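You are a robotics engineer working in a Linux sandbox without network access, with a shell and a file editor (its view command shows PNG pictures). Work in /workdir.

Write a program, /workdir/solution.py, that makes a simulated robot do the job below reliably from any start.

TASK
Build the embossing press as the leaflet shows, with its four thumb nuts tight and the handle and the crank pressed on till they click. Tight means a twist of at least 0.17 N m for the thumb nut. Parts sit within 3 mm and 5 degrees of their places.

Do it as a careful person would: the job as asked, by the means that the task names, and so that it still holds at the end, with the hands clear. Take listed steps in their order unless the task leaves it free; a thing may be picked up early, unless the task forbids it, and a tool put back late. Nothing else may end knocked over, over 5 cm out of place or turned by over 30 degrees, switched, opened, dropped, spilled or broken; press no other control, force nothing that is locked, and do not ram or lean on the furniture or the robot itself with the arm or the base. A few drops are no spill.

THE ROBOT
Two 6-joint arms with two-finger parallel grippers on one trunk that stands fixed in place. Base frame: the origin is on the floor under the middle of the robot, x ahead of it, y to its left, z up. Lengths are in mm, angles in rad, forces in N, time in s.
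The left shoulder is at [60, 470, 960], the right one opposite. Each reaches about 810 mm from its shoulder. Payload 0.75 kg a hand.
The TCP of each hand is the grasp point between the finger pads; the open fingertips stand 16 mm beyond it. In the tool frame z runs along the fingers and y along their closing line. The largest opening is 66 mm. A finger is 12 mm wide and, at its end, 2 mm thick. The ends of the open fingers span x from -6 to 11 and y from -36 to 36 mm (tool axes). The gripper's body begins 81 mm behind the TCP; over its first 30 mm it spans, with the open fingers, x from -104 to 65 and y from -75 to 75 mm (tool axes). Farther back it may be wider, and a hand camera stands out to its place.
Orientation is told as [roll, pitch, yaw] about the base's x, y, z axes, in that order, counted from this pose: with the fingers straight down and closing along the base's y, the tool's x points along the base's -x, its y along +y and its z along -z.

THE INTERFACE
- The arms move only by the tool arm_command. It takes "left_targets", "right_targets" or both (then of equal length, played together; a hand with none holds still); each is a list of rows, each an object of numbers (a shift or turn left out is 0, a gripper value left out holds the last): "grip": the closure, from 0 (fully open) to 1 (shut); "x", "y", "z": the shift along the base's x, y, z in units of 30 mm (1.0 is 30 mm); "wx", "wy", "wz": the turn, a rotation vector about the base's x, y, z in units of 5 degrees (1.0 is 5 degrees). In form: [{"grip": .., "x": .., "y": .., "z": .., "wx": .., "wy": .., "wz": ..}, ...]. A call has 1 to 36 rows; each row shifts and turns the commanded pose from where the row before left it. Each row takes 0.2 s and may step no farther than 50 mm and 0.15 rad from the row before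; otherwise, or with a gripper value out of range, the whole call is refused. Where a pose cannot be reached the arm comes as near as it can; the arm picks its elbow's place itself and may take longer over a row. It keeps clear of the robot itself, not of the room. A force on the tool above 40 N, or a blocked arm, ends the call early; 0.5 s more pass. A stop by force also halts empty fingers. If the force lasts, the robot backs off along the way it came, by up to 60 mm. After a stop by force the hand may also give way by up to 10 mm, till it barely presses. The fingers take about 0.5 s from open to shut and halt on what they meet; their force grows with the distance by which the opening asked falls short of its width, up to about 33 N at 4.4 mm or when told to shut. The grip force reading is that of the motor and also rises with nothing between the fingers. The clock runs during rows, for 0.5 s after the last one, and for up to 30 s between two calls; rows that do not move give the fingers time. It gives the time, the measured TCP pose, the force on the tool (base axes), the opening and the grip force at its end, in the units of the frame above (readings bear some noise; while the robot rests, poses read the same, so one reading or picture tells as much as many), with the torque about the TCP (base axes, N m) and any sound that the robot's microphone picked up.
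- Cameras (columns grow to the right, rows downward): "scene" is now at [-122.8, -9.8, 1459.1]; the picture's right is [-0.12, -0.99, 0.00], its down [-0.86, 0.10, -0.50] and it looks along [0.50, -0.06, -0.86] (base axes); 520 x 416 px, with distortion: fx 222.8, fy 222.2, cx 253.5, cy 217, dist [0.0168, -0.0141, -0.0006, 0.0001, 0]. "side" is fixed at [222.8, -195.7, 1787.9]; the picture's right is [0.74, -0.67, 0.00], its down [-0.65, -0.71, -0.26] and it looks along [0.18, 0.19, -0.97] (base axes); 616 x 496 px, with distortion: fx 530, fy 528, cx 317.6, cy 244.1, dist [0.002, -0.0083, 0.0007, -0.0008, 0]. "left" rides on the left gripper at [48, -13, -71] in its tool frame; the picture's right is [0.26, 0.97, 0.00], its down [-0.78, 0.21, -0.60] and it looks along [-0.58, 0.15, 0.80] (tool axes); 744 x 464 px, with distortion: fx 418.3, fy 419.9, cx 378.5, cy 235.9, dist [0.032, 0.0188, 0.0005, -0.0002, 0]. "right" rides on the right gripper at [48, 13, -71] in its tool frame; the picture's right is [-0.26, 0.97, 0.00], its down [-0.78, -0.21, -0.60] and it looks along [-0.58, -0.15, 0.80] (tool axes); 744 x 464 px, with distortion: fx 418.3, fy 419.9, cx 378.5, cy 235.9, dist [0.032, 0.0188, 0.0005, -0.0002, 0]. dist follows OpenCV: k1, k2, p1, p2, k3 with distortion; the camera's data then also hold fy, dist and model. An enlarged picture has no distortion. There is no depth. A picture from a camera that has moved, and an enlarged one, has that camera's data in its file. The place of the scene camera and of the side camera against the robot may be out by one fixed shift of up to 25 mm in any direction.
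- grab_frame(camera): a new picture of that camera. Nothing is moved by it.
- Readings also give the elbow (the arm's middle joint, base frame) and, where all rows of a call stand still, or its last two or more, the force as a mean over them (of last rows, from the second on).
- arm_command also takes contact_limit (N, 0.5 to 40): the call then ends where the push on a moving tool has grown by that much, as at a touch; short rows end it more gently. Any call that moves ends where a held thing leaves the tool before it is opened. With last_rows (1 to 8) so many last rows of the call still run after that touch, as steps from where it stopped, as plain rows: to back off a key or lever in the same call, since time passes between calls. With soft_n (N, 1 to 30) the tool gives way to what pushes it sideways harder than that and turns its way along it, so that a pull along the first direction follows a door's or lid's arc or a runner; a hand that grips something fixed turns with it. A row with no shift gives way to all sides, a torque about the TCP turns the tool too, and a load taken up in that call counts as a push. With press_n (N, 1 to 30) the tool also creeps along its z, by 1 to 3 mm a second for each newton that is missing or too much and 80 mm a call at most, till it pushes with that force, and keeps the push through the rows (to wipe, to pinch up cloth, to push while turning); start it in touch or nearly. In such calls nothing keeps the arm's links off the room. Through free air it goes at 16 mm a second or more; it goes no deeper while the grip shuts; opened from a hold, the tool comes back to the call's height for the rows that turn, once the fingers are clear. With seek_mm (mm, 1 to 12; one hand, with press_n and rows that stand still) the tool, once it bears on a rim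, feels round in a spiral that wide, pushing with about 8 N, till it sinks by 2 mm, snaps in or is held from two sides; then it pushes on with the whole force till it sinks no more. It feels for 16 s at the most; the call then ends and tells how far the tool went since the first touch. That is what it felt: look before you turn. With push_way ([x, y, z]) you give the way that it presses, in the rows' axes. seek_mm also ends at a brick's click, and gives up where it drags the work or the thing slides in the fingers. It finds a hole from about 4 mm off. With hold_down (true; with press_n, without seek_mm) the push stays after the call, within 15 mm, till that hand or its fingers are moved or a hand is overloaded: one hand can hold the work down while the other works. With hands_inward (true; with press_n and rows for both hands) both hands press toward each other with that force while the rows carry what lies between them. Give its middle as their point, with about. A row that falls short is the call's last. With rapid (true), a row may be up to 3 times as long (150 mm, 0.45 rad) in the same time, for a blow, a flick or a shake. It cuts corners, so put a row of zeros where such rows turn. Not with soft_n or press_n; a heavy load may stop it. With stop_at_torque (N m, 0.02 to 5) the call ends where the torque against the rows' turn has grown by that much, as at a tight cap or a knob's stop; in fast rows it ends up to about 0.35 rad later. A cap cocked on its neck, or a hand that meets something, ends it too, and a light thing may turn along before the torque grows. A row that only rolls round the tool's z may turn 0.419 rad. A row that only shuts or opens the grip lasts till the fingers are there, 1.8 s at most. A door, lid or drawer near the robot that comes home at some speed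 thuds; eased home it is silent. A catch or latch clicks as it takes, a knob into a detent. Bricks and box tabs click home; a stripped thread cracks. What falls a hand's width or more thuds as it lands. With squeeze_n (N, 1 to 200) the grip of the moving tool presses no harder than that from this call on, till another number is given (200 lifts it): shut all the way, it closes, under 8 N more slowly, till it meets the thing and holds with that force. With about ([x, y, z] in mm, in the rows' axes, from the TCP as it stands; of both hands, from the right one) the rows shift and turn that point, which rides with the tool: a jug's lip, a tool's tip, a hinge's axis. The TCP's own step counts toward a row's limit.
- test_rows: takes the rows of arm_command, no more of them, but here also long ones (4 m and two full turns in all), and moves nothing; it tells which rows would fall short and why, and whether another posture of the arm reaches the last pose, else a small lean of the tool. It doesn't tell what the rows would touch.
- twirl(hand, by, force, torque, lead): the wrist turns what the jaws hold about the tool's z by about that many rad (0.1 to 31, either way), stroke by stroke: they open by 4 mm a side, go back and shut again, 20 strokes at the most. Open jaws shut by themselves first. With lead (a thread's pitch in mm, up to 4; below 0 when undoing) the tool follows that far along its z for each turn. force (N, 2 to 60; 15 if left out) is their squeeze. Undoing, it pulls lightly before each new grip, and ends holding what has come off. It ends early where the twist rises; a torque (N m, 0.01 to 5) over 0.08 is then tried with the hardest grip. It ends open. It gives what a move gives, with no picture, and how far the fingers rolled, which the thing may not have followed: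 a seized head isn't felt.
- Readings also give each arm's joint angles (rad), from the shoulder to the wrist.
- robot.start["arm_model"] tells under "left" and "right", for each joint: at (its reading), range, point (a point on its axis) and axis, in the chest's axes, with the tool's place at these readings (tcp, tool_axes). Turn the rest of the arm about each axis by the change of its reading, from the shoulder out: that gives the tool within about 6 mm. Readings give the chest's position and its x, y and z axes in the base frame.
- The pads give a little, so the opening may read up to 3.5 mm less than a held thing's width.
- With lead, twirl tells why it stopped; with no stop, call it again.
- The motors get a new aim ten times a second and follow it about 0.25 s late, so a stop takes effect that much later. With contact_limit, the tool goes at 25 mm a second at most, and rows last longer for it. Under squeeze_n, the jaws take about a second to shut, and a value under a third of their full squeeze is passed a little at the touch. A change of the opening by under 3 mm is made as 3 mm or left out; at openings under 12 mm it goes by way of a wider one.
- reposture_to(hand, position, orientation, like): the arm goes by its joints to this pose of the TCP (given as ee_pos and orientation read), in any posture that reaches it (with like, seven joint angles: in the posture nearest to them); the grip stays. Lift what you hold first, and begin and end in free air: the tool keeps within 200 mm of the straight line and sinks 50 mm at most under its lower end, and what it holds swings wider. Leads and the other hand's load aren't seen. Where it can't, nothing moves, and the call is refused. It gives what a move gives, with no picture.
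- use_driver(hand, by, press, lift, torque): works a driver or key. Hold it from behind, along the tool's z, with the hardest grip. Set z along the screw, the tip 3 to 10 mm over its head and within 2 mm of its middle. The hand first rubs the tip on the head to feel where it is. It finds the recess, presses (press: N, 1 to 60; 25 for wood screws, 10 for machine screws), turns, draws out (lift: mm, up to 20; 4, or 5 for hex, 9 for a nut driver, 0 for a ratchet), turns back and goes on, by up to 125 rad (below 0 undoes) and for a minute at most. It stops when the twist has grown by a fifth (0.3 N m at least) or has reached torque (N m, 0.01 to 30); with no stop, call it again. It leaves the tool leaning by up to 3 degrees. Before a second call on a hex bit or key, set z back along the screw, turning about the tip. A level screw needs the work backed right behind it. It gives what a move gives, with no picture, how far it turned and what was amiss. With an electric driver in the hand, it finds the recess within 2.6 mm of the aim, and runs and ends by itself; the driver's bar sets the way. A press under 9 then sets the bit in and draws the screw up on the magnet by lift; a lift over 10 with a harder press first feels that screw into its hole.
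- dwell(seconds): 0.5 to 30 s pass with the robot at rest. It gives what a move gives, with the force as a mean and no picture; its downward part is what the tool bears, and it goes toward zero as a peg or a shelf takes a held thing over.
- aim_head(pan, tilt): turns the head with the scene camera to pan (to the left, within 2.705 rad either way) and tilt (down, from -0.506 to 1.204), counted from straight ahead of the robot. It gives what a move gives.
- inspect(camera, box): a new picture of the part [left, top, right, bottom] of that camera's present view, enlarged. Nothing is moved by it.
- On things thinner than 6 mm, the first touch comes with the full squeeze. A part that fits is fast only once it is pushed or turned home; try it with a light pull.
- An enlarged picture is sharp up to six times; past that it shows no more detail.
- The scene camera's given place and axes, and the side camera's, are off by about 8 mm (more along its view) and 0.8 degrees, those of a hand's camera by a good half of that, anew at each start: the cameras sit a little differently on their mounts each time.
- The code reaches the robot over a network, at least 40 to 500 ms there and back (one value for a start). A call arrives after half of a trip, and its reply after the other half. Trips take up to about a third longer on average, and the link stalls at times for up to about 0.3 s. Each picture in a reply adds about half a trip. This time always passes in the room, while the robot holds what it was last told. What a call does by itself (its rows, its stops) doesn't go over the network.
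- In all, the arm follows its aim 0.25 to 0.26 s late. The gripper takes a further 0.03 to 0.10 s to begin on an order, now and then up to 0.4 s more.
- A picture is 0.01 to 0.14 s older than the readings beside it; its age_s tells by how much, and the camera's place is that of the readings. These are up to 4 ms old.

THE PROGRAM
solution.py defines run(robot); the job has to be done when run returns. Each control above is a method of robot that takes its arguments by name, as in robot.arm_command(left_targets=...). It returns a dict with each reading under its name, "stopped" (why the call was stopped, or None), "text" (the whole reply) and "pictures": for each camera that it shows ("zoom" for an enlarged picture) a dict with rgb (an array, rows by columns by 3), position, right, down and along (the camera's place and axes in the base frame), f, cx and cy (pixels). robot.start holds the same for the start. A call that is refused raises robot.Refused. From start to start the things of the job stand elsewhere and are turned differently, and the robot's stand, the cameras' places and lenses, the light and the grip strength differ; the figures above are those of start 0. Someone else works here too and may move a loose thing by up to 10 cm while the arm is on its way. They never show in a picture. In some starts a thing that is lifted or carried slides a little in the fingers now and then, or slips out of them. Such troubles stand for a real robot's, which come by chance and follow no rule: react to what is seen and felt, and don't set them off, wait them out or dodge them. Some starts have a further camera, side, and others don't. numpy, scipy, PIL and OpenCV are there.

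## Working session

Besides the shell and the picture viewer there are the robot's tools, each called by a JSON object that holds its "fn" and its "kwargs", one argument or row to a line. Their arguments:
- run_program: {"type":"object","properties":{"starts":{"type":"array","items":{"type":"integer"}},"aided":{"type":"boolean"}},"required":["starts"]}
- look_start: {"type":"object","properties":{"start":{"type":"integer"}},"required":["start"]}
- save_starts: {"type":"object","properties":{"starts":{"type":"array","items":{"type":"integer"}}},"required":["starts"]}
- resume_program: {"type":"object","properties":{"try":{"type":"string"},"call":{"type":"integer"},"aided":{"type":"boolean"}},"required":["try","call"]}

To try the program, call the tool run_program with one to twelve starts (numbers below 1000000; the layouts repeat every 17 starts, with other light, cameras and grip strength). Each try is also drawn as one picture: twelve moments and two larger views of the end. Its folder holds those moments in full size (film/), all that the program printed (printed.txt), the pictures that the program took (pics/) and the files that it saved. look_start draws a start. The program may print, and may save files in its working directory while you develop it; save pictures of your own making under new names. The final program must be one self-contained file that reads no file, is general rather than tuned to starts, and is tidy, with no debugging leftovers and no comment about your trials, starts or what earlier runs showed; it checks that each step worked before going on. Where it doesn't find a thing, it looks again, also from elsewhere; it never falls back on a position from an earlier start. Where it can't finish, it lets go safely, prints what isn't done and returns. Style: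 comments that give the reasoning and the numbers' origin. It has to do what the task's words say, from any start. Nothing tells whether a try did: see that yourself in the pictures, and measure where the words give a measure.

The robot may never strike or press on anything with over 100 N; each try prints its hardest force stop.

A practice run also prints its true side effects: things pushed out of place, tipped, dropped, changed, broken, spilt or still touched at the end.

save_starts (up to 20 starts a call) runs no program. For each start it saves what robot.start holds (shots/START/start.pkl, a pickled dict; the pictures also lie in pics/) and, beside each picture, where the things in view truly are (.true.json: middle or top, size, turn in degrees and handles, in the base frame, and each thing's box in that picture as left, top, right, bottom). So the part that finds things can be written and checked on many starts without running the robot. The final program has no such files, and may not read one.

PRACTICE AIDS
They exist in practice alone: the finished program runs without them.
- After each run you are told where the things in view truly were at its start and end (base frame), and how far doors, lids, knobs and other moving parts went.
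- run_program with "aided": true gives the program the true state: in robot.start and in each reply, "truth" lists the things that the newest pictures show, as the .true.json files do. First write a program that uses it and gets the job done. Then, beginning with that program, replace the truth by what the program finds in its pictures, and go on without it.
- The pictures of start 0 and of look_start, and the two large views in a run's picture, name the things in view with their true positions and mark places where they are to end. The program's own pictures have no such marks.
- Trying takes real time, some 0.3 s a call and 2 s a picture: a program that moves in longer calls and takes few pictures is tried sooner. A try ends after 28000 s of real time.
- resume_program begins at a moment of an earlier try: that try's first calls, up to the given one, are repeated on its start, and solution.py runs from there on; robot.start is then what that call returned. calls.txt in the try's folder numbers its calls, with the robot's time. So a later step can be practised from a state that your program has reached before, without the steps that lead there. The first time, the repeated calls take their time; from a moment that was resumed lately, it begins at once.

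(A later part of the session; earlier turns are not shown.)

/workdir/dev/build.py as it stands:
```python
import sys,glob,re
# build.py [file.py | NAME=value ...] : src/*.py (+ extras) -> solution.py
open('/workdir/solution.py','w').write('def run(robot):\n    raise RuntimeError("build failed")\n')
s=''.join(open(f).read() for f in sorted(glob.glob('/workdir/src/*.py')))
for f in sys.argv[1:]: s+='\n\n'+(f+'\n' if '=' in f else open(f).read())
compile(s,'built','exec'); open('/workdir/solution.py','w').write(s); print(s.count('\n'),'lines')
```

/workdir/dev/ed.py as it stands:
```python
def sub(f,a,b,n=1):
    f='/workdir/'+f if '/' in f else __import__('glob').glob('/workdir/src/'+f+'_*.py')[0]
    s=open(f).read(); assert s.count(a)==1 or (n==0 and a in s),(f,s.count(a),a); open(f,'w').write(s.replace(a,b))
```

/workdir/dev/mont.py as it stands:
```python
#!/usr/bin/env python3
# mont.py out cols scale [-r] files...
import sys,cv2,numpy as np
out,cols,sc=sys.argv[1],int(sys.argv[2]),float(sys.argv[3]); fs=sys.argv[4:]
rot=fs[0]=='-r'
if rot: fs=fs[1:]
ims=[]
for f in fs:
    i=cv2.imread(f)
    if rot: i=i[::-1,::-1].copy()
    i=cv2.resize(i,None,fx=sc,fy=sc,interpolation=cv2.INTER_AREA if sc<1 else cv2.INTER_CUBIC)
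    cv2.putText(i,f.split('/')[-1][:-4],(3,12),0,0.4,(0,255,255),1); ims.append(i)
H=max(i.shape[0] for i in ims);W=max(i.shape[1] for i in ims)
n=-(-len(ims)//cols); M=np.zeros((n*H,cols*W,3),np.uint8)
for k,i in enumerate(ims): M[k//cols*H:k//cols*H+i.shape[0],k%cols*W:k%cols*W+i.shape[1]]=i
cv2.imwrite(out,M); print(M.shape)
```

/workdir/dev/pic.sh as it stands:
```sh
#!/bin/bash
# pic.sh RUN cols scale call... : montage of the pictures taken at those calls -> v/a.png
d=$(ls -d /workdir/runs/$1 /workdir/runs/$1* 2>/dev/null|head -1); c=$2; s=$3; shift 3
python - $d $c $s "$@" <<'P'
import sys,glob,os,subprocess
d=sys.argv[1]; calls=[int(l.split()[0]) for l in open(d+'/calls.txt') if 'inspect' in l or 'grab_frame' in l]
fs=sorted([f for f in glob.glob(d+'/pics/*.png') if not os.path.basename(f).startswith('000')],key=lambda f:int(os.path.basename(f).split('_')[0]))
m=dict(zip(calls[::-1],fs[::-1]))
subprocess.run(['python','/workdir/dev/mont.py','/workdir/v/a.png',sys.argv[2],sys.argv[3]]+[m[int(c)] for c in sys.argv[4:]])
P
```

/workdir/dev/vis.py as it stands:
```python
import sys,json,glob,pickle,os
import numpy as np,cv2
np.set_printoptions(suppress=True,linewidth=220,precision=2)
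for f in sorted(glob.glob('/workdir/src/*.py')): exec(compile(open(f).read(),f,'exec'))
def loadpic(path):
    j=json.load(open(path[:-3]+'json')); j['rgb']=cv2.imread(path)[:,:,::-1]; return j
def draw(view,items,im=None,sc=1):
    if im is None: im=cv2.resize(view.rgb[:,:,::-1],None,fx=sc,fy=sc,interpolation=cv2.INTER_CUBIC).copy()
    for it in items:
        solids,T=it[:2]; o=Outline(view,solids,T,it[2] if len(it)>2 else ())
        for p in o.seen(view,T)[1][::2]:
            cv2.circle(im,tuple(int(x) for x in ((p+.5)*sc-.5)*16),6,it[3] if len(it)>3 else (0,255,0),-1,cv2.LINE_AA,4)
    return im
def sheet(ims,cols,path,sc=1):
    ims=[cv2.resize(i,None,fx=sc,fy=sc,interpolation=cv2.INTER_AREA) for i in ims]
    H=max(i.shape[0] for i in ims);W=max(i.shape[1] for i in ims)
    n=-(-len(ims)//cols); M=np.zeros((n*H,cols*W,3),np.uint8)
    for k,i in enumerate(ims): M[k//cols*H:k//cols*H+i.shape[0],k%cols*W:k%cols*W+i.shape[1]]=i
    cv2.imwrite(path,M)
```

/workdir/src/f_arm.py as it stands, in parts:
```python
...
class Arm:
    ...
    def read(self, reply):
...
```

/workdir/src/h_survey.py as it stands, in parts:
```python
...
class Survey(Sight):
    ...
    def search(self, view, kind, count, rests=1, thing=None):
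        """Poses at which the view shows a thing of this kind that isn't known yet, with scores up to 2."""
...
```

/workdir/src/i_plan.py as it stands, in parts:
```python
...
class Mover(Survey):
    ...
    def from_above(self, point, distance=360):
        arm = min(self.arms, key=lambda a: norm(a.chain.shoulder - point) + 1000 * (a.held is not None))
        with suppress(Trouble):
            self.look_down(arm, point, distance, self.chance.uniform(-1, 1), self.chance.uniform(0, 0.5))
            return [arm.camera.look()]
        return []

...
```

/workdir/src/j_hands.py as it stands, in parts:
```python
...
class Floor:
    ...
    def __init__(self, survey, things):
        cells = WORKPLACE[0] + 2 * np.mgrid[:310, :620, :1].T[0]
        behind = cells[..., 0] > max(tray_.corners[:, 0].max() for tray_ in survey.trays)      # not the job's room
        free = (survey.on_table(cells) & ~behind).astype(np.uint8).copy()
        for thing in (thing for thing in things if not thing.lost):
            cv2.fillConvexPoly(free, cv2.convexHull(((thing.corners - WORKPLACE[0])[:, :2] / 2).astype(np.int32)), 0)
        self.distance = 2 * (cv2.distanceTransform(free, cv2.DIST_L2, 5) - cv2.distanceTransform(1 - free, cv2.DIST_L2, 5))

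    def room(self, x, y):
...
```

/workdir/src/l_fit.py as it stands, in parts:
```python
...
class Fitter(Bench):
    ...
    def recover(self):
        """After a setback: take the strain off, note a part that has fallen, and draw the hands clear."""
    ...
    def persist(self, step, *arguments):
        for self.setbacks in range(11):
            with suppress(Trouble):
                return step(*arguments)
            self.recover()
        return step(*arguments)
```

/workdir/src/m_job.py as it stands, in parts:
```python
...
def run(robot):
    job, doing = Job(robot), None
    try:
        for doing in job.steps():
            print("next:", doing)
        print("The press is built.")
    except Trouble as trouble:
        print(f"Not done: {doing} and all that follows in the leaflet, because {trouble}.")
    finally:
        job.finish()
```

```bash
cd /workdir && grep -n '#\|"""' src/c_vision.py src/d_chain.py src/e_belief.py src/g_sight.py | sed 's/^src\///; s/  */ /g' | grep -v -- "-----" | sed 's/^\([a-z]\)[a-z_]*\.py:[0-9]*:/\1 /' | sed 's/^\(. \).*\(# \)/\1\2/' | cut -c1-130
```

```text
c # Vision: a shape's edges are projected into a picture and drawn onto the picture's edges.
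c # Brightness and two colour differences. A shadow changes only the first, so it weighs less.
c # The way in which those three change where a part of each colour ends.
c  """An enlarged (so undistorted) picture, with the camera's pose as far as it is known."""
c # Changes are taken relative to the level midway across an edge, so that edges in the shade
c # count like lit ones and none is shifted. The 14 grey levels keep the grain of dark areas down.
c # above the picture's grain
c  """For 8 directions, how clearly an edge runs near each cell of that many pixels (0 to 1)."""
c  """How much each pixel is of that colour, from -1 to 1. The bounds lie between the kit's
c  colours as they cluster in hue and saturation; brightness counts against the picture's median."""
c # lit by the wood
c # wider than a small part
c  """Gains that undo a camera's colour cast, from a picture whose brighter half is the wall. That is
c  white but for 3 % of warmth from the floor. Another 3 % change with the view, and are let be."""
c  """The edge samples of a shape at pose T that the view should show."""
c # a well rounded crease shows no sharp line
c  """World points, their pixels, and the edges' outward normals in the picture."""
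c  """The shift in pixels, within reach, that lays the outline best on edges; and its score."""
c # of equals, the nearer
c  """The strongest edges across each sample: their offsets in pixels and their clearness (0 to 1)."""
c  """How far each sample moves across its edge, in pixels, for a step of the shape."""
c  """A fitted pose, the information that the picture gave on it, and how well edges were found."""
c  """Robust Gauss-Newton from T, held toward the prior pose with its covariance.
c  """
c # Neighbouring samples share their errors, so all of them together count as 40 at most.
c # the shapes are good to 0.1 mm
c  """The shift in pixels, within reach mm, that lays a shape on edges; how finely it is known; its score."""
c  """Fit a shape, searching round its prior pose as widely as the doubt about it asks."""
c # The likeliest shift in space for a given shift in the picture, and the doubt about the depth that is left.
c # Guesses lie so close that from one to the next the outline turns by 6 mm or grows by 3 %.
c  """A window of the picture in which each pixel tells which solid shows there, counted from 1."""
c  """A view's colours. Pixels that known things cover never speak against a shape, and for it
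c  only if it may lie on top of them and they are of another colour."""
c  """Slide a shape level by up to reach pixels till its colours fill it and end at its outline.
c  Gives the score (1 is perfect, an even surface gets a third at best) and the pose."""
c  """Pixels at which a patch of the colour, about size pixels across, stands out."""
d # Kinematics.
d # of the seven joints in the readings, the third is rigid
d # the tool's axes at the orientation [0, 0, 0]
d  """Vectors turned about one axis, each by its angle."""
d  """An arm as its model tells: a turntable, a shoulder, an elbow, and a wrist whose three axes meet."""
d  """The tool's pose, and a point and the axis of each joint."""
d  """The angles for one pose or many, with the elbow up and the forearm rolled like that posture's or else
d  not right over; and the room (rad) that each has to a joint's end, a stretched elbow or a straight wrist."""
d # the elbow may stand out 60 mm: a wall is near
e # What is known about where things are: one Kalman filter over the arms' errors, the cameras'
e # mounts and the parts' poses. So every look at a part also calibrates the arm that looks.
e  """Turns a step about one point into the same motion about the point that far from it."""
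e  """A part or a camera. Its pose is kept in the axes of its holder: an arm, a part, or the room."""
e # how often in a row a hand has come for it in vain
e # the closing lines with which the fingers then met something beside it
e  """The thing may have moved by about that much (room axes)."""
e  """The thing is now at T, give or take cov (room axes), and moves with that holder."""
e  """How the thing's pose, as seen from the other, changes with all the unknowns."""
e  """Take in a fit that was made with doubt(thing, camera) as its prior."""
e # the second round makes up for the first being linear
g # Looking at things.
g # heights count from the table's top; a different stand shows as an error of the arms
g # A right fit finds about 90 % of a part's edges, and one on wood grain or on a neighbour up to 68 %.
g # It takes 73 % to believe that a part has moved: less if its shape is less plain, more if little of it shows.
g  """An enlarged picture that holds the points with a margin (mm), or else the whole view."""
g # sharp up to six times
g  """Those solids that come near the line of sight to a shape with these corners."""
g  """The robot's arms and cameras, and the parts that it knows of."""
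g  """All that is known and could hide the thing from this view's camera."""
g  """Learn where the hand's camera sits from its dark fingers against a bright wall; gives the misfit (pixels).
g  So near the lens they show up to 70 pixels off, so their ends are first drawn onto the silhouette."""
g  """Find the thing near where it should be, and learn from that. Tells whether it is there.
g  """
```

```bash
cd /workdir && cat > /tmp/e1.py <<'EOF'
exec(open('dev/ed.py').read())
sub('j', '''        self.distance = 2 * (cv2.distanceTransform(free, cv2.DIST_L2, 5) - cv2.distanceTransform(1 - free, cv2.DIST_L2, 5))
''', '''        outside, inside = (cv2.distanceTransform(mask, cv2.DIST_L2, 5) for mask in (free, 1 - free))
        self.distance = 2 * (outside - inside)
''')
sub('l', '''            with suppress(Trouble):
                return step(*arguments)
            self.recover()
''', '''            try:
                return step(*arguments)
            except Trouble as trouble:
                print(f"Setback: {trouble}.")
            self.recover()
''')
sub('m', '''print("next:", doing)''', '''print(f"Next: {doing}.")''')
EOF
python /tmp/e1.py; grep -n "persist" dev/hooks.py | cut -c1-160; python dev/build.py dev/hooks.py MAXSET=6; (OMP_NUM_THREADS=1 timeout 500 python dev/mock.py 2 9 13 2>&1 | cut -c1-60,380-700 | tail -4) & (OMP_NUM_THREADS=1 timeout 500 python dev/mock.py 4 12 14 2>&1 | cut -c1-60,380-700 | tail -4); wait
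```

```text
54:        def persistent_id(s, o): return 'robot' if isinstance(o, Rec) else None
60:        def persistent_load(s, p): return REC
109:def _persist(self, step, *a):
127:Fitter.persist = _persist
2915 lines
## 2 39s cpu 1530s sim bas:R15 AT [390. -57.] -127 fra:L8>7 an:L30>60 REPOSTURE press:R0
## 9 39s cpu 1589s sim blo:L8>[310. 330.] bas:R0 bas:R0 AT [R22>45 REPOSTURE press:L25 press:R60 han:L35(-0.8)>[355.  72.] han:R23 REPOSTURE>68 press:R0
## 13 33s cpu 1514s sim bas:R15 AT [410. -96.] -136 fra:L15>ess:L25 press:R56 han:L38>53(-0.2) REPOSTURE press:R0
## 4 44s cpu 1567s sim blo:L0>[325. 360.] nut:L11(0.1)>[400.[322.  90.] cra:R22>45 REPOSTURE press:L15 press:R64 han:L28(-1.7) sw30>[352. 128.] han:L23>67 REPOSTURE REPOSTURE press:R0
## 12 43s cpu 1552s sim bas:R0 bas:R30 AT [374.  -6.] -127 fOSTURE press:R0
## 14 41s cpu 1579s sim blo:L8>[460. 150.] bas:R0 bas:R30 ATR56 REPOSTURE han:L13(-1.4)>[338. 177.] han:L23>68 REPOSTURE REPOSTURE press:R0
```

```bash
cd /workdir && python dev/build.py && rm -rf src_060 && cp -r src src_060 && cp solution.py /workdir/final_060.py && tail -14 solution.py && grep -c "open(" solution.py
```

```text
2768 lines
            with suppress(Trouble):
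                self.park(arm)


def run(robot):
    job, doing = Job(robot), None
    try:
        for doing in job.steps():
            print(f"Next: {doing}.")
        print("The press is built.")
    except Trouble as trouble:
        print(f"Not done: {doing} and all that follows in the leaflet, because {trouble}.")
    finally:
        job.finish()
0
```

{"fn": "run_program", "kwargs": {
  "starts": [70,55,63,81,82,77]
}}

```text
start 70: the program ran to its end; ended at 1020 s after 515 calls; force stops 0; side effects: press bearing3 on the floor; picture: runs/060_start70/film.png
truly, at the start (base frame, mm): press base middle [444.0, -70.0, 795.0], turned -177.0 degrees; side frame middle [553.0, 292.0, 782.0], turned -90.0 degrees; side frame middle [553.0, 234.0, 782.0], turned -90.0 degrees; bronze bearing block middle [467.0, 293.0, 760.0], turned -90.0 degrees; bronze bearing block middle [467.0, 231.0, 760.0], turned -90.0 degrees; bronze bearing block middle [450.0, 170.0, 760.0], turned -168.0 degrees; bronze bearing block middle [467.0, 107.0, 760.0], turned -90.0 degrees; pressure pad middle [401.0, 293.0, 751.0], turned -90.0 degrees; pressure pad middle [385.0, 204.0, 751.0], turned 163.0 degrees; plain steel roller middle [580.0, -401.0, 762.0], turned -1.0 degrees; ribbed brass roller middle [524.0, -391.0, 762.0], turned -1.0 degrees; feed plate middle [315.0, -305.0, 764.0], turned -132.0 degrees; feed plate middle [314.0, -454.0, 764.0], turned 33.0 degrees; gear guard middle [553.0, 170.0, 784.0], turned -90.0 degrees; top bridge middle [444.0, -394.0, 759.0], turned -91.0 degrees; thumb nut middle [339.0, 293.0, 753.0], turned -90.0 degrees
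truly, at the end (base frame, mm): press base middle [381.0, -40.0, 795.0], turned -123.0 degrees; side frame middle [341.0, -104.0, 792.0], turned -123.0 degrees; side frame middle [413.0, 8.0, 792.0], turned -123.0 degrees; bronze bearing block middle [466.0, 220.0, 760.0], turned -91.0 degrees; bronze bearing block middle [412.0, 8.0, 776.0], turned -123.0 degrees; bronze bearing block middle [340.0, -104.0, 776.0], turned -123.0 degrees; bronze bearing block middle [-708.0, 1077.0, 17.0], turned 1.0 degrees; pressure pad middle [401.0, 295.0, 751.0], turned -90.0 degrees; pressure pad middle [384.0, 206.0, 751.0], turned 163.0 degrees; plain steel roller middle [372.0, -54.0, 784.0], turned -32.0 degrees; ribbed brass roller middle [522.0, -391.0, 762.0], turned -1.0 degrees; feed plate middle [313.0, -305.0, 764.0], turned -131.0 degrees; feed plate middle [313.0, -454.0, 764.0], turned 34.0 degrees; gear guard middle [552.0, 171.0, 784.0], turned -90.0 degrees; top bridge middle [443.0, -394.0, 759.0], turned -91.0 degrees; thumb nut middle [339.0, 296.0, 753.0], turned -90.0 degrees
Next: the base.
Next: the side frames.
Next: the steel roller with its blocks.
Next: the brass roller with its blocks.
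Setback: the fingers missed the block.
Setback: the block isn't where it should be.
Setback: the block isn't where it should be.
Setback: the block lies otherwise than it seemed.
Setback: the block lies otherwise than it seemed.
Setback: the fingers missed the block.
Setback: the fingers missed the block.
Setback: there is no way to take the block.
Setback: there is no way to take the block.
Setback: there is no way to take the block.
Setback: there is no way to take the block.
Not done: the brass roller with its blocks and all that follows in the leaflet, because there is no way to take the block.

start 55: the program ran to its end; ended at 2519 s after 1828 calls; force stops 0; side effects: none; picture: runs/060_start55/film.png
truly, at the start (base frame, mm): press base middle [475.0, -64.0, 795.0], turned -89.0 degrees; side frame middle [553.0, 292.0, 782.0], turned -90.0 degrees; side frame middle [553.0, 234.0, 782.0], turned -90.0 degrees; bronze bearing block middle [467.0, 293.0, 760.0], turned -90.0 degrees; bronze bearing block middle [449.0, 221.0, 760.0], turned -162.0 degrees; bronze bearing block middle [467.0, 169.0, 760.0], turned -90.0 degrees; bronze bearing block middle [372.0, 22.0, 754.0], turned 32.0 degrees; pressure pad middle [413.0, 291.0, 751.0], turned -36.0 degrees; pressure pad middle [391.0, 203.0, 751.0], turned -87.0 degrees; plain steel roller middle [576.0, -386.0, 762.0], turned 0.0 degrees; ribbed brass roller middle [520.0, -376.0, 762.0], turned 0.0 degrees; feed plate middle [302.0, -327.0, 764.0], turned -62.0 degrees; feed plate middle [328.0, -466.0, 766.0], turned -66.0 degrees; gear guard middle [553.0, 170.0, 784.0], turned -90.0 degrees; top bridge middle [441.0, -380.0, 759.0], turned -90.0 degrees; thumb nut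 middle [351.0, 294.0, 753.0], turned 28.0 degrees
truly, at the end (base frame, mm): press base middle [416.0, -45.0, 795.0], turned -131.0 degrees; side frame middle [453.0, -1.0, 792.0], turned -131.0 degrees; side frame middle [366.0, -101.0, 792.0], turned -131.0 degrees; bronze bearing block middle [454.0, -1.0, 776.0], turned -131.0 degrees; bronze bearing block middle [366.0, -101.0, 776.0], turned -131.0 degrees; bronze bearing block middle [453.0, 0.0, 804.0], turned -131.0 degrees; pressure pad middle [453.0, 0.0, 823.0], turned -131.0 degrees; pressure pad middle [365.0, -101.0, 823.0], turned -131.0 degrees; plain steel roller middle [407.0, -54.0, 784.0], turned -41.0 degrees; ribbed brass roller middle [412.0, -47.0, 812.0], turned -41.0 degrees; feed plate middle [439.0, -77.0, 776.0], turned 49.0 degrees; feed plate middle [380.0, -26.0, 776.0], turned 49.0 degrees; gear guard middle [467.0, 14.0, 794.0], turned -131.0 degrees; top bridge middle [409.0, -52.0, 833.0], turned 49.0 degrees; thumb nut middle [433.0, 15.0, 844.0], turned -104.0 degrees; thumb nut middle [473.0, -19.0, 844.0], turned 54.0 degrees
Next: the base.
Setback: the block isn't where it should be.
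Setback: the nut isn't where it should be.
Next: the side frames.
Next: the steel roller with its blocks.
Next: the brass roller with its blocks.
Next: the pads.
Next: the guard and the feed plates.
Setback: the guard snags on its way down.
Setback: the guard snags on its way down.
Next: the bridge.
Next: the thumb nuts.
Next: the crank.
Next: the handle.
The press is built.

start 63: the program ran to its end; ended at 2557 s after 1408 calls; force stops 0; side effects: none; picture: runs/060_start63/film.png
truly, at the start (base frame, mm): press base middle [448.0, -46.0, 795.0], turned -87.0 degrees; side frame middle [553.0, 342.0, 782.0], turned -90.0 degrees; side frame middle [553.0, 284.0, 782.0], turned -90.0 degrees; bronze bearing block middle [467.0, 343.0, 760.0], turned -90.0 degrees; bronze bearing block middle [453.0, 285.0, 760.0], turned 117.0 degrees; bronze bearing block middle [467.0, 219.0, 760.0], turned -90.0 degrees; bronze bearing block middle [467.0, 157.0, 760.0], turned -90.0 degrees; pressure pad middle [417.0, 355.0, 751.0], turned -32.0 degrees; pressure pad middle [401.0, 281.0, 751.0], turned -90.0 degrees; plain steel roller middle [572.0, -310.0, 762.0], turned 6.0 degrees; ribbed brass roller middle [516.0, -306.0, 762.0], turned 6.0 degrees; feed plate middle [319.0, -303.0, 764.0], turned -173.0 degrees; feed plate middle [343.0, -439.0, 764.0], turned -54.0 degrees; gear guard middle [553.0, 220.0, 784.0], turned -90.0 degrees; top bridge middle [437.0, -318.0, 759.0], turned -84.0 degrees; thumb nut middle [339.0, 343.0, 753.0], turned -90.0 degrees
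truly, at the end (base frame, mm): press base middle [333.0, -9.0, 795.0], turned -110.0 degrees; side frame middle [306.0, -80.0, 792.0], turned -110.0 degrees; side frame middle [352.0, 45.0, 792.0], turned 70.0 degrees; bronze bearing block middle [306.0, -81.0, 804.0], turned 70.0 degrees; bronze bearing block middle [352.0, 46.0, 804.0], turned -110.0 degrees; bronze bearing block middle [307.0, -81.0, 776.0], turned -110.0 degrees; bronze bearing block middle [352.0, 45.0, 776.0], turned -110.0 degrees; pressure pad middle [306.0, -81.0, 823.0], turned -110.0 degrees; pressure pad middle [352.0, 46.0, 823.0], turned 70.0 degrees; plain steel roller middle [329.0, -21.0, 784.0], turned -20.0 degrees; ribbed brass roller middle [330.0, -14.0, 812.0], turned -20.0 degrees; feed plate middle [293.0, -5.0, 776.0], turned -110.0 degrees; feed plate middle [366.0, -32.0, 776.0], turned -110.0 degrees; gear guard middle [359.0, 64.0, 794.0], turned -110.0 degrees; top bridge middle [330.0, -19.0, 833.0], turned 70.0 degrees; thumb nut middle [328.0, 53.0, 844.0], turned 136.0 degrees
Next: the base.
Next: the side frames.
Next: the steel roller with its blocks.
Setback: the block isn't where it should be.
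Next: the brass roller with its blocks.
Next: the pads.
Next: the guard and the feed plates.
Next: the bridge.
Next: the thumb nuts.
Next: the crank.
Setback: the crank doesn't sit.
Setback: the right arm doesn't reach.
Next: the handle.
The press is built.

start 81: the program ran to its end; ended at 2366 s after 1457 calls; force stops 0; side effects: none; picture: runs/060_start81/film.png
truly, at the start (base frame, mm): press base middle [391.0, -59.0, 795.0], turned -106.0 degrees; side frame middle [553.0, 292.0, 782.0], turned -90.0 degrees; side frame middle [553.0, 234.0, 782.0], turned -90.0 degrees; bronze bearing block middle [467.0, 293.0, 760.0], turned -90.0 degrees; bronze bearing block middle [465.0, 217.0, 760.0], turned -178.0 degrees; bronze bearing block middle [467.0, 169.0, 760.0], turned -90.0 degrees; bronze bearing block middle [467.0, 107.0, 760.0], turned -90.0 degrees; pressure pad middle [336.0, 268.0, 751.0], turned -126.0 degrees; pressure pad middle [391.0, 250.0, 751.0], turned 33.0 degrees; plain steel roller middle [575.0, -393.0, 762.0], turned -3.0 degrees; ribbed brass roller middle [520.0, -381.0, 762.0], turned -3.0 degrees; feed plate middle [300.0, -310.0, 764.0], turned -65.0 degrees; feed plate middle [336.0, -454.0, 766.0], turned 72.0 degrees; gear guard middle [553.0, 169.0, 784.0], turned -90.0 degrees; top bridge middle [441.0, -380.0, 759.0], turned -93.0 degrees; thumb nut middle [330.0, 211.0, 753.0], turned 148.0 degrees
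truly, at the end (base frame, mm): press base middle [389.0, -59.0, 795.0], turned -105.0 degrees; side frame middle [369.0, -132.0, 792.0], turned 75.0 degrees; side frame middle [404.0, -3.0, 792.0], turned -105.0 degrees; bronze bearing block middle [403.0, -3.0, 804.0], turned -105.0 degrees; bronze bearing block middle [404.0, -3.0, 776.0], turned -105.0 degrees; bronze bearing block middle [369.0, -132.0, 804.0], turned -105.0 degrees; bronze bearing block middle [369.0, -132.0, 776.0], turned -105.0 degrees; pressure pad middle [404.0, -3.0, 823.0], turned 75.0 degrees; pressure pad middle [369.0, -132.0, 823.0], turned 75.0 degrees; plain steel roller middle [386.0, -71.0, 784.0], turned -15.0 degrees; ribbed brass roller middle [387.0, -62.0, 812.0], turned 165.0 degrees; feed plate middle [349.0, -58.0, 776.0], turned -105.0 degrees; feed plate middle [425.0, -78.0, 776.0], turned -105.0 degrees; gear guard middle [410.0, 16.0, 794.0], turned -105.0 degrees; top bridge middle [386.0, -69.0, 833.0], turned 75.0 degrees; thumb nut middle [379.0, 3.0, 844.0], turned 16.0 degrees
Next: the base.
Next: the side frames.
Setback: the left arm doesn't reach.
Next: the steel roller with its blocks.
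Next: the brass roller with its blocks.
Next: the pads.
Next: the guard and the feed plates.
Setback: the guard snags on its way down.
Next: the bridge.
Next: the thumb nuts.
Setback: the nut isn't where it should be.
Next: the crank.
Next: the handle.
The press is built.

start 82: the program ran to its end; ended at 2369 s after 1605 calls; force stops 0; side effects: none; picture: runs/060_start82/film.png
truly, at the start (base frame, mm): press base middle [475.0, -28.0, 795.0], turned -89.0 degrees; side frame middle [553.0, 342.0, 782.0], turned -90.0 degrees; side frame middle [553.0, 284.0, 782.0], turned -90.0 degrees; bronze bearing block middle [471.0, 313.0, 760.0], turned 58.0 degrees; bronze bearing block middle [414.0, 239.0, 760.0], turned -89.0 degrees; bronze bearing block middle [467.0, 219.0, 760.0], turned -90.0 degrees; bronze bearing block middle [375.0, 28.0, 754.0], turned -143.0 degrees; pressure pad middle [401.0, 343.0, 751.0], turned -90.0 degrees; pressure pad middle [401.0, 281.0, 751.0], turned -90.0 degrees; plain steel roller middle [564.0, -333.0, 762.0], turned 1.0 degrees; ribbed brass roller middle [508.0, -324.0, 762.0], turned 1.0 degrees; feed plate middle [331.0, -247.0, 766.0], turned -118.0 degrees; feed plate middle [330.0, -455.0, 764.0], turned 119.0 degrees; gear guard middle [553.0, 220.0, 784.0], turned -90.0 degrees; top bridge middle [429.0, -329.0, 759.0], turned -89.0 degrees; thumb nut middle [339.0, 343.0, 753.0], turned -90.0 degrees
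truly, at the end (base frame, mm): press base middle [394.0, 5.0, 795.0], turned -123.0 degrees; side frame middle [425.0, 54.0, 792.0], turned -123.0 degrees; side frame middle [352.0, -58.0, 792.0], turned 57.0 degrees; bronze bearing block middle [425.0, 55.0, 804.0], turned 57.0 degrees; bronze bearing block middle [352.0, -58.0, 776.0], turned -123.0 degrees; bronze bearing block middle [426.0, 54.0, 776.0], turned -123.0 degrees; bronze bearing block middle [352.0, -58.0, 804.0], turned -123.0 degrees; pressure pad middle [352.0, -57.0, 823.0], turned 57.0 degrees; pressure pad middle [426.0, 54.0, 823.0], turned 57.0 degrees; plain steel roller middle [387.0, -5.0, 784.0], turned -33.0 degrees; ribbed brass roller middle [391.0, 4.0, 812.0], turned -33.0 degrees; feed plate middle [357.0, 20.0, 776.0], turned -123.0 degrees; feed plate middle [422.0, -23.0, 776.0], turned 57.0 degrees; gear guard middle [437.0, 71.0, 794.0], turned -123.0 degrees; top bridge middle [388.0, -2.0, 833.0], turned 57.0 degrees; thumb nut middle [447.0, 39.0, 844.0], turned -89.0 degrees
Next: the base.
Setback: the block isn't where it should be.
Next: the side frames.
Next: the steel roller with its blocks.
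Next: the brass roller with its blocks.
Next: the pads.
Setback: the pad doesn't sit.
Setback: the fingers missed the pad.
Next: the guard and the feed plates.
Next: the bridge.
Next: the thumb nuts.
Next: the crank.
Next: the handle.
Setback: the handle doesn't click.
The press is built.

start 77: the program ran to its end; ended at 2587 s after 1463 calls; force stops 0; side effects: none; picture: runs/060_start77/film.png
truly, at the start (base frame, mm): press base middle [476.0, -101.0, 795.0], turned -95.0 degrees; side frame middle [553.0, 292.0, 782.0], turned -90.0 degrees; side frame middle [553.0, 234.0, 782.0], turned -90.0 degrees; bronze bearing block middle [455.0, 288.0, 760.0], turned -7.0 degrees; bronze bearing block middle [467.0, 231.0, 760.0], turned -90.0 degrees; bronze bearing block middle [467.0, 169.0, 760.0], turned -90.0 degrees; bronze bearing block middle [415.0, 38.0, 754.0], turned -93.0 degrees; pressure pad middle [401.0, 293.0, 751.0], turned -90.0 degrees; pressure pad middle [401.0, 231.0, 751.0], turned -90.0 degrees; plain steel roller middle [576.0, -385.0, 762.0], turned 0.0 degrees; ribbed brass roller middle [520.0, -376.0, 762.0], turned 0.0 degrees; feed plate middle [317.0, -328.0, 764.0], turned 1.0 degrees; feed plate middle [347.0, -442.0, 766.0], turned -90.0 degrees; gear guard middle [553.0, 170.0, 784.0], turned -90.0 degrees; top bridge middle [441.0, -380.0, 759.0], turned -90.0 degrees; thumb nut middle [339.0, 293.0, 753.0], turned -90.0 degrees
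truly, at the end (base frame, mm): press base middle [373.0, -57.0, 795.0], turned -121.0 degrees; side frame middle [334.0, -122.0, 792.0], turned -121.0 degrees; side frame middle [402.0, -7.0, 792.0], turned -121.0 degrees; bronze bearing block middle [334.0, -122.0, 776.0], turned 59.0 degrees; bronze bearing block middle [402.0, -7.0, 804.0], turned -121.0 degrees; bronze bearing block middle [333.0, -122.0, 804.0], turned -121.0 degrees; bronze bearing block middle [402.0, -7.0, 776.0], turned -121.0 degrees; pressure pad middle [334.0, -122.0, 823.0], turned 60.0 degrees; pressure pad middle [402.0, -7.0, 823.0], turned 59.0 degrees; plain steel roller middle [366.0, -68.0, 784.0], turned -31.0 degrees; ribbed brass roller middle [370.0, -61.0, 812.0], turned 149.0 degrees; feed plate middle [402.0, -85.0, 776.0], turned 59.0 degrees; feed plate middle [335.0, -45.0, 776.0], turned 59.0 degrees; gear guard middle [413.0, 10.0, 794.0], turned -121.0 degrees; top bridge middle [368.0, -66.0, 833.0], turned 59.0 degrees; thumb nut middle [380.0, 5.0, 844.0], turned 124.0 degrees
Next: the base.
Next: the side frames.
Next: the steel roller with its blocks.
Next: the brass roller with its blocks.
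Next: the pads.
Next: the guard and the feed plates.
Next: the bridge.
Next: the thumb nuts.
Next: the crank.
Next: the handle.
The press is built.
```

```bash
cd /workdir; sed -n 1,3p runs/060_start70/calls.txt; wc -l runs/060_start70/calls.txt; ls runs/060_start70/film | tr '\n' ' '; awk '$1>=300 && $1<=420 {printf "%s:%d:%s ", $1,$2,substr($4,1,1)}' runs/060_start70/calls.txt; python dev/where.py 060_start70 300 515 467 107 760
```

```text
1 0.8 s reposture_to
2 4.8 s arm_command
3 5.8 s arm_command
515 runs/060_start70/calls.txt
00_0s.png 01_44s.png 02_89s.png 03_114s.png 04_162s.png 05_229s.png 06_320s.png 07_447s.png 08_616s.png 09_745s.png 10_873s.png 11_1020s.png 300:500:a 301:500:i 302:501:i 303:503:a 304:505:a 305:507:a 306:508:a 307:509:a 308:509:i 309:510:i 310:515:a 311:515:i 312:517:a 313:520:a 314:520:a 315:521:a 316:523:a 317:524:a 318:524:a 319:526:a 320:528:a 321:529:a 322:531:a 323:532:a 324:535:a 325:538:a 326:539:i 327:542:a 328:542:i 329:543:a 330:544:a 331:547:a 332:547:i 333:548:i 334:551:a 335:551:i 336:554:a 337:554:i 338:556:a 339:558:a 340:559:a 341:560:a 342:561:a 343:562:a 344:564:a 345:565:i 346:573:a 347:574:r 348:578:a 349:578:i 350:578:i 351:580:a 352:581:a 353:582:a 354:583:a 355:584:a 356:585:i 357:585:i 358:586:a 359:587:a 360:588:a 361:589:a 362:590:a 363:591:a 364:591:i 365:591:i 366:593:a 367:594:a 368:595:a 369:596:a 370:597:a 371:598:a 372:599:a 373:601:a 374:603:a 375:605:a 376:605:i 377:605:i 378:607:a 379:608:a 380:610:a 381:611:a 382:613:a 383:613:i 384:613:i 385:615:a 386:616:a 387:624:a 388:627:a 389:631:a 390:631:i 391:635:a 392:640:a 393:640:i 394:641:i 395:655:a 396:657:r 397:658:a 398:658:i 399:659:a 400:660:a 401:666:a 402:667:a 403:668:r 404:673:a 405:674:i 406:677:a 407:682:a 408:683:i 409:683:i 410:703:a 411:703:i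 412:704:a 413:705:a 414:710:a 415:715:a 416:715:i 417:719:a 418:724:a 419:725:r 420:725:i 31
```

View /workdir/v/a.png

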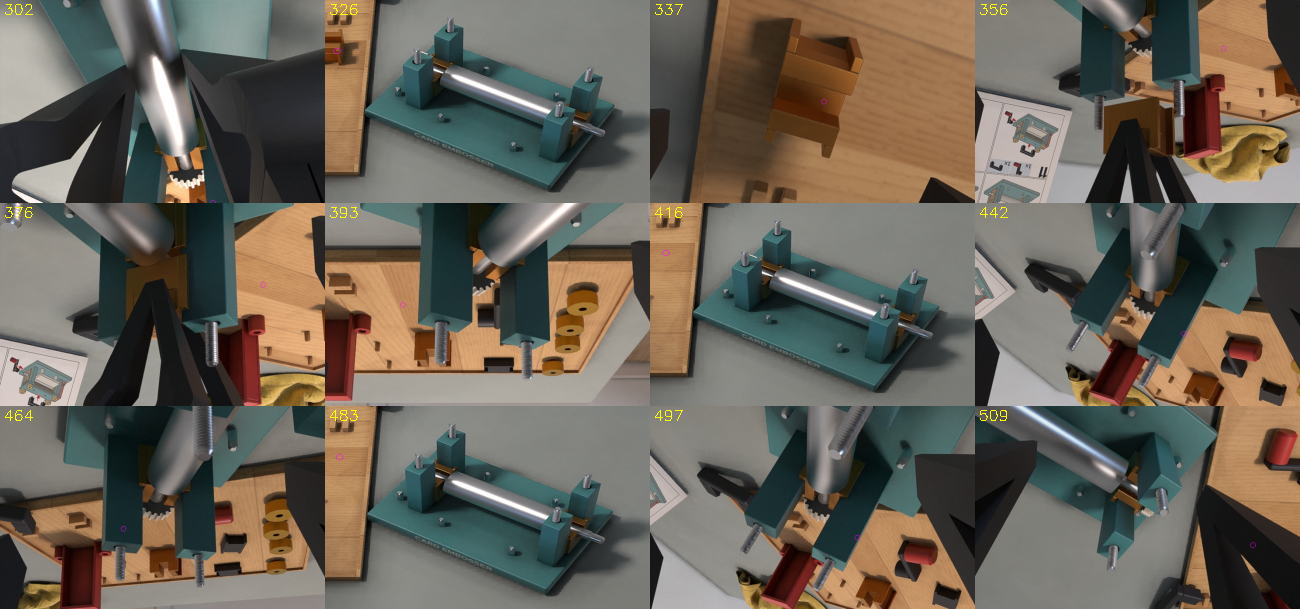

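```bash
cd /workdir && dev/pic.sh 060_start70 3 0.58 345 364 365 376 377 383 384 390 394
```

```text
(804, 1296, 3)
```

View /workdir/v/a.png

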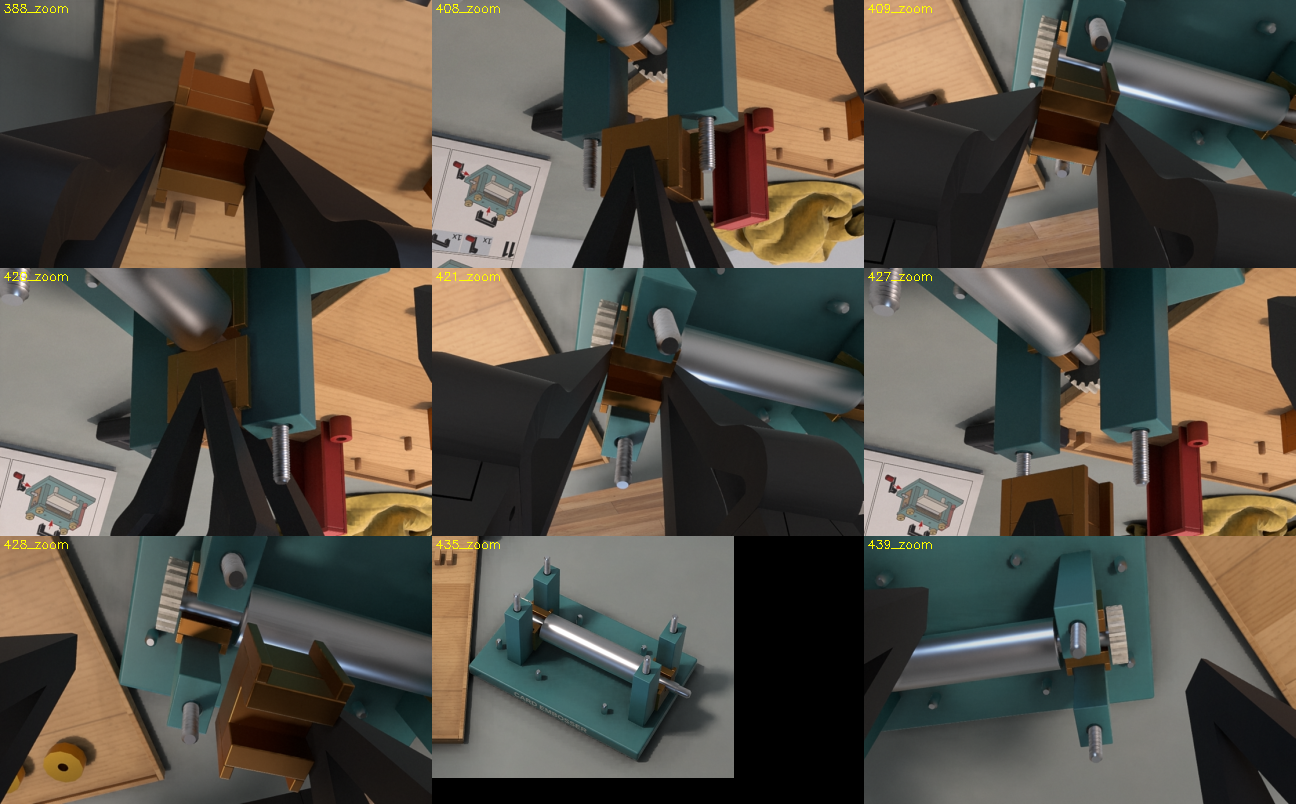

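```bash
cd /workdir && grep -H "TROUBLE the block.*sits\|TROUBLE the block doesn't sit" runs/*/log.txt | cut -c1-140 | tail; python - <<'EOF'
import glob,re,numpy as np
W=[]
for f in sorted(glob.glob('/workdir/runs/0[45]*/log.txt')):
    k=None
    for l in open(f):
        m=re.search(r' take (\D+)\d+ \w+ lean (\d+)',l)
        if m: k=m.group(1),int(m.group(2))
        m=re.search(r'shut want 23.2 .* w([\d.]+) miss \[\s*(\S+)',l)
        if m and k and k[0]=='block': W.append((float(m.group(1)),k[1],float(m.group(2))))
W=np.array(W); print(len(W))
for lo,hi in ((0,3),(3,10),(10,20),(20,90)):
    w=W[(W[:,1]>=lo)&(W[:,1]<hi),0]; print(lo,len(w),np.percentile(w,[0,2,10,50,90]).round(1))
EOF
for r in 55 81; do python - $r <<'EOF'
import sys,glob,os,cv2,numpy as np
d='/workdir/runs/060_start'+sys.argv[1]
calls=[int(l.split()[0]) for l in open(d+'/calls.txt') if 'inspect' in l or 'grab_frame' in l]
fs=sorted([f for f in glob.glob(d+'/pics/*.png') if not os.path.basename(f).startswith('000')],key=lambda f:int(os.path.basename(f).split('_')[0]))
m=dict(zip(calls[::-1],fs[::-1])); out=[]
for c in sorted(m):
    if 450<c<950:
        im=cv2.imread(m[c])[::4,::4].astype(float); r=((im[...,2]>2.2*im[...,1])&(im[...,2]>50)&(im[...,0]>0.7*im[...,1])).mean()
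        if r>0.055: out.append(c)
print(out)
EOF
done
```

```text
339
0 94 [22.4 22.5 22.7 22.8 23. ]
3 65 [22.4 22.5 22.6 22.8 23. ]
10 105 [22.4 22.4 22.5 22.8 23. ]
20 75 [22.4 22.4 22.5 22.8 23. ]
[585, 594, 598, 612, 617, 635, 638, 646, 648, 656, 660, 680, 684, 688, 695, 707, 715, 718, 723, 730, 744, 754, 757, 761, 768, 789, 792, 796, 803]
[644, 649, 653, 660, 672, 682, 685, 689, 696, 775]
```

```bash
cd /workdir && awk '$1>=585 && $1<=810 {printf "%s%s ", $1,substr($4,1,1)}' runs/060_start55/calls.txt | sed 's/[0-9]*a /./g'; echo; awk '$1>=644 && $1<=780 {printf "%s%s ", $1,substr($4,1,1)}' runs/060_start81/calls.txt | sed 's/[0-9]*a /./g'; dev/pic.sh 060_start55 4 0.43 594 597 598 612 635 656 684 688
```

```text
585i ........594i ..597i 598i .............612i ...616i 617i .................635i ..638i .......646i .648i .......656i ..659i 660i ..................679i 680i ..683i 684i ..687i 688i .....694i 695i .697i ....702i .704r ..707i 708i ......715i 716i .718i 719i ...723i 724i .....730i 731i .733i .......741i ..744i 745i ........754i 755i .757i 758i ..761i 762i .....768i 769i .771i .....777i ...781i 782i ......789i 790i .792i 793i ..796i 797i .....803i 804i .806i ....
644i 645i ...649i 650i ..653i 654i .....660i 661i .663i .....669i ..672i 673i ........682i 683i .685i 686i ..689i 690i .....696i 697i .699i .....705i ....710i 711i ..714i 715i .717i 718i ..721i 722i .....728i 729i .731i ....736i 737i 738i .740i .742i .......750i ..753i 754i ..757i 758i ..761i 762i .....768i 769i ....774i 775i .....(398, 1280, 3)
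```

View /workdir/v/a.png

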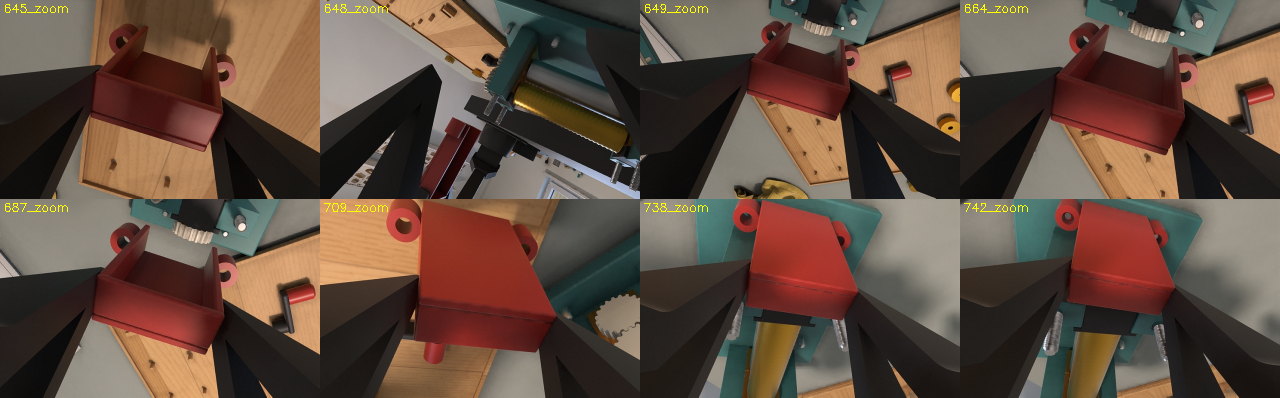

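```bash
cd /workdir && python - <<'EOF'
import glob,re,numpy as np
for f in sorted(glob.glob('/workdir/runs/05[058]*/log.txt')):
    on=False;n=0;out=[]
    for l in open(f):
        if 'STEP 13' in l: on=True
        if 'STEP 14' in l: break
        if not on: continue
        if ' study ' in l:
            n+=1
            if n<=2: out.append('S'+re.sub(r'\s+',' ',re.search(r'rel (\[.*?\]) h \S+ (tilt \S+)',l).expand(r'\1\2')))
        m=re.search(r'mv l (\d+) free \[(.*?)\] F\[(.*?)\]',l)
        if n==1 and m:
            v=np.array(m.group(2).split(),float); out.append('%s:%.0f/%.0f'%(m.group(1),np.hypot(*v[:2]),v[2]))
    print(f.split('/')[-2][:3],f.split('start')[1][:-8],' '.join(out)[:230])
EOF
```

```text
055 1021 S[ 3.6 2.1 121.4]tilt 0.7 S[-1. 1.1 21.2]tilt 0.3
055 1026 S[ 2.6 0.8 103.6]tilt 0.5 S[-0.1 -0.5 21. ]tilt 0.3
055 37 S[ 0.9 -4.6 103.5]tilt 0.9 S[ 6.3 -9.1 120.4]tilt 9.0
055 49 S[ 2.3 -1.1 108.9]tilt 0.3 S[-0.4 -0.5 15.9]tilt 0.2
055 50 S[ -2.3 -2.9 116. ]tilt 0.8 S[ 2.6 4.2 104.3]tilt 0.5
055 62 S[ 2.3 0.4 108.1]tilt 0.2 S[-0.3 -0.6 19.6]tilt 0.2
058 39 S[ 0.1 -1.5 105.9]tilt 0.3 S[-0.6 0. 18.5]tilt 0.3
058 41 S[ 0.8 -0.3 107.2]tilt 0.4 S[ 0.6 -1.6 18. ]tilt 0.3
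058 42 S[ -1.1 0.3 106. ]tilt 0.1 S[ 0.4 -1.7 19.4]tilt 0.3
058 44 S[ 3.5 -2.5 106.6]tilt 0.2 S[-0.3 -0.8 15.8]tilt 0.3
058 51 S[ 2.1 0.9 108. ]tilt 0.1 S[ 0.2 0.1 20. ]tilt 0.5
058 60 S[ 4.6 -3.2 111.8]tilt 0.1 S[ 0.8 -0.4 18. ]tilt 0.4
```

```bash
cd /workdir && python - <<'EOF'
import glob,re,numpy as np
for f in sorted(glob.glob('/workdir/runs/05[58]*/log.txt')):
    on=False;n=0;out=[]
    for l in open(f):
        if 'STEP 13' in l: on=True
        if 'STEP 14' in l: break
        if not on: continue
        if ' study ' in l: n+=1
        m=re.search(r'mv l\s+(\d+)\s+free\s+\[(.*?)\]',l)
        if n==1 and m:
            v=np.array(m.group(2).split(),float); out.append('%s:%.0f,%.0f,%.0f'%(m.group(1),*v[:3]))
    print(f.split('/')[-2][:3],f.split('start')[1][:-8],' '.join(out)[:230])
EOF
```

```text
055 1021 4:0,-0,-2 17:-0,0,4 1:0,0,2
055 1026 1:-1,-1,-1 17:-1,0,3
055 37 1:3,1,1 1:1,0,1 5:-1,-3,7
055 49 2:3,2,1 1:2,1,-0 1:-0,0,1 17:-0,-0,-2
055 50 18:0,-1,1 2:-1,1,0 4:-0,-0,-4 17:-2,1,2 20:-2,-2,-4
055 62 2:-0,-0,-3 17:-0,-1,4 1:0,0,2
058 39 1:1,2,1 1:0,1,0 4:1,-0,1 4:0,0,1 4:0,0,1 4:-0,0,0 4:0,-0,0
058 41 2:2,2,2 1:1,1,2 4:1,0,1 4:1,0,-0 4:-0,0,0 4:0,-0,0 4:-1,-0,0
058 42 1:1,0,-2 3:0,1,-1 4:-0,2,-0 4:1,0,4 1:1,0,0 4:1,-0,2 1:-1,2,-2 1:-0,1,-2 4:0,-1,2 1:-1,0,1
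058 44 2:2,2,-1 1:0,1,-0 4:0,-0,3 1:0,-0,2 4:0,-0,1 4:0,1,-2 4:1,0,1 4:-0,-0,-1
058 51 2:1,2,-5 2:1,1,-1 4:-0,-0,1 4:-0,1,1 4:-1,0,1 1:-0,1,-1 4:1,-0,3 1:0,1,-2 3:0,0,2
058 60 3:2,1,-1 1:2,2,2 1:1,1,-0 4:1,1,-3 1:1,1,-4 1:-1,0,-4 1:1,0,1 4:1,-0,-2 4:1,-0,4 1:0,0,2 4:-0,1,2 4:0,-0,0
```

```bash
cd /workdir && for r in "55 598 612" "55 617 635" "55 660 680" "81 520 645"; do set -- $r; awk -v a=$2 -v b=$3 '$1>=a && $1<=b {if (p) printf "%s", (substr($4,1,1)=="a" ? sprintf("%.1f ", $2-p) : $1 substr($4,1,1) " "); p=$2} END{print ""}' runs/060_start$1/calls.txt; done; dev/pic.sh 060_start55 3 0.58 616 617 679
```

```text
1.2 0.7 1.5 1.4 0.7 1.4 1.6 1.3 1.4 1.3 1.4 0.8 2.4 612i 
1.3 1.0 1.3 1.0 0.7 0.8 1.2 0.7 1.0 1.4 1.3 1.4 1.4 1.3 1.4 0.8 2.3 635i 
1.6 1.4 1.4 1.0 0.7 1.4 1.0 1.0 0.8 1.4 1.4 1.0 1.4 0.9 0.8 1.0 1.0 0.8 679i 680i 
521i 1.6 1.0 0.9 1.0 1.2 1.3 528i 529i 1.7 1.0 0.9 0.9 0.9 0.9 536i 537i 1.2 0.8 1.2 1.0 1.6 543i 544i 1.2 1.8 1.7 1.3 1.3 550i 551i 8.8 6.9 554i 1.6 2.1 0.9 0.9 0.9 0.9 0.9 0.9 1.3 2.1 565i 2.7 2.9 568i 569i 1.4 1.0 0.9 1.5 1.3 1.3 1.1 1.1 1.1 1.1 1.1 0.9 3.1 583i 1.1 1.3 1.7 587i 588i 1.2 1.1 1.1 1.5 0.9 1.3 1.3 1.5 1.5 598i 599i 1.5 0.9 0.9 0.9 0.9 0.8 606i 607i 2.5 0.9 0.8 1.9 1.6 613i 614i 2.5 1.1 1.7 1.5 1.3 620i 621i 9.8 623i 3.7 2.4 0.9 0.9 0.9 1.3 2.1 631i 4.5 4.2 5.4 635i 636i 1.4 1.6 1.4 1.5 1.5 1.5 1.1 644i 645i 
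(268, 1296, 3)
```

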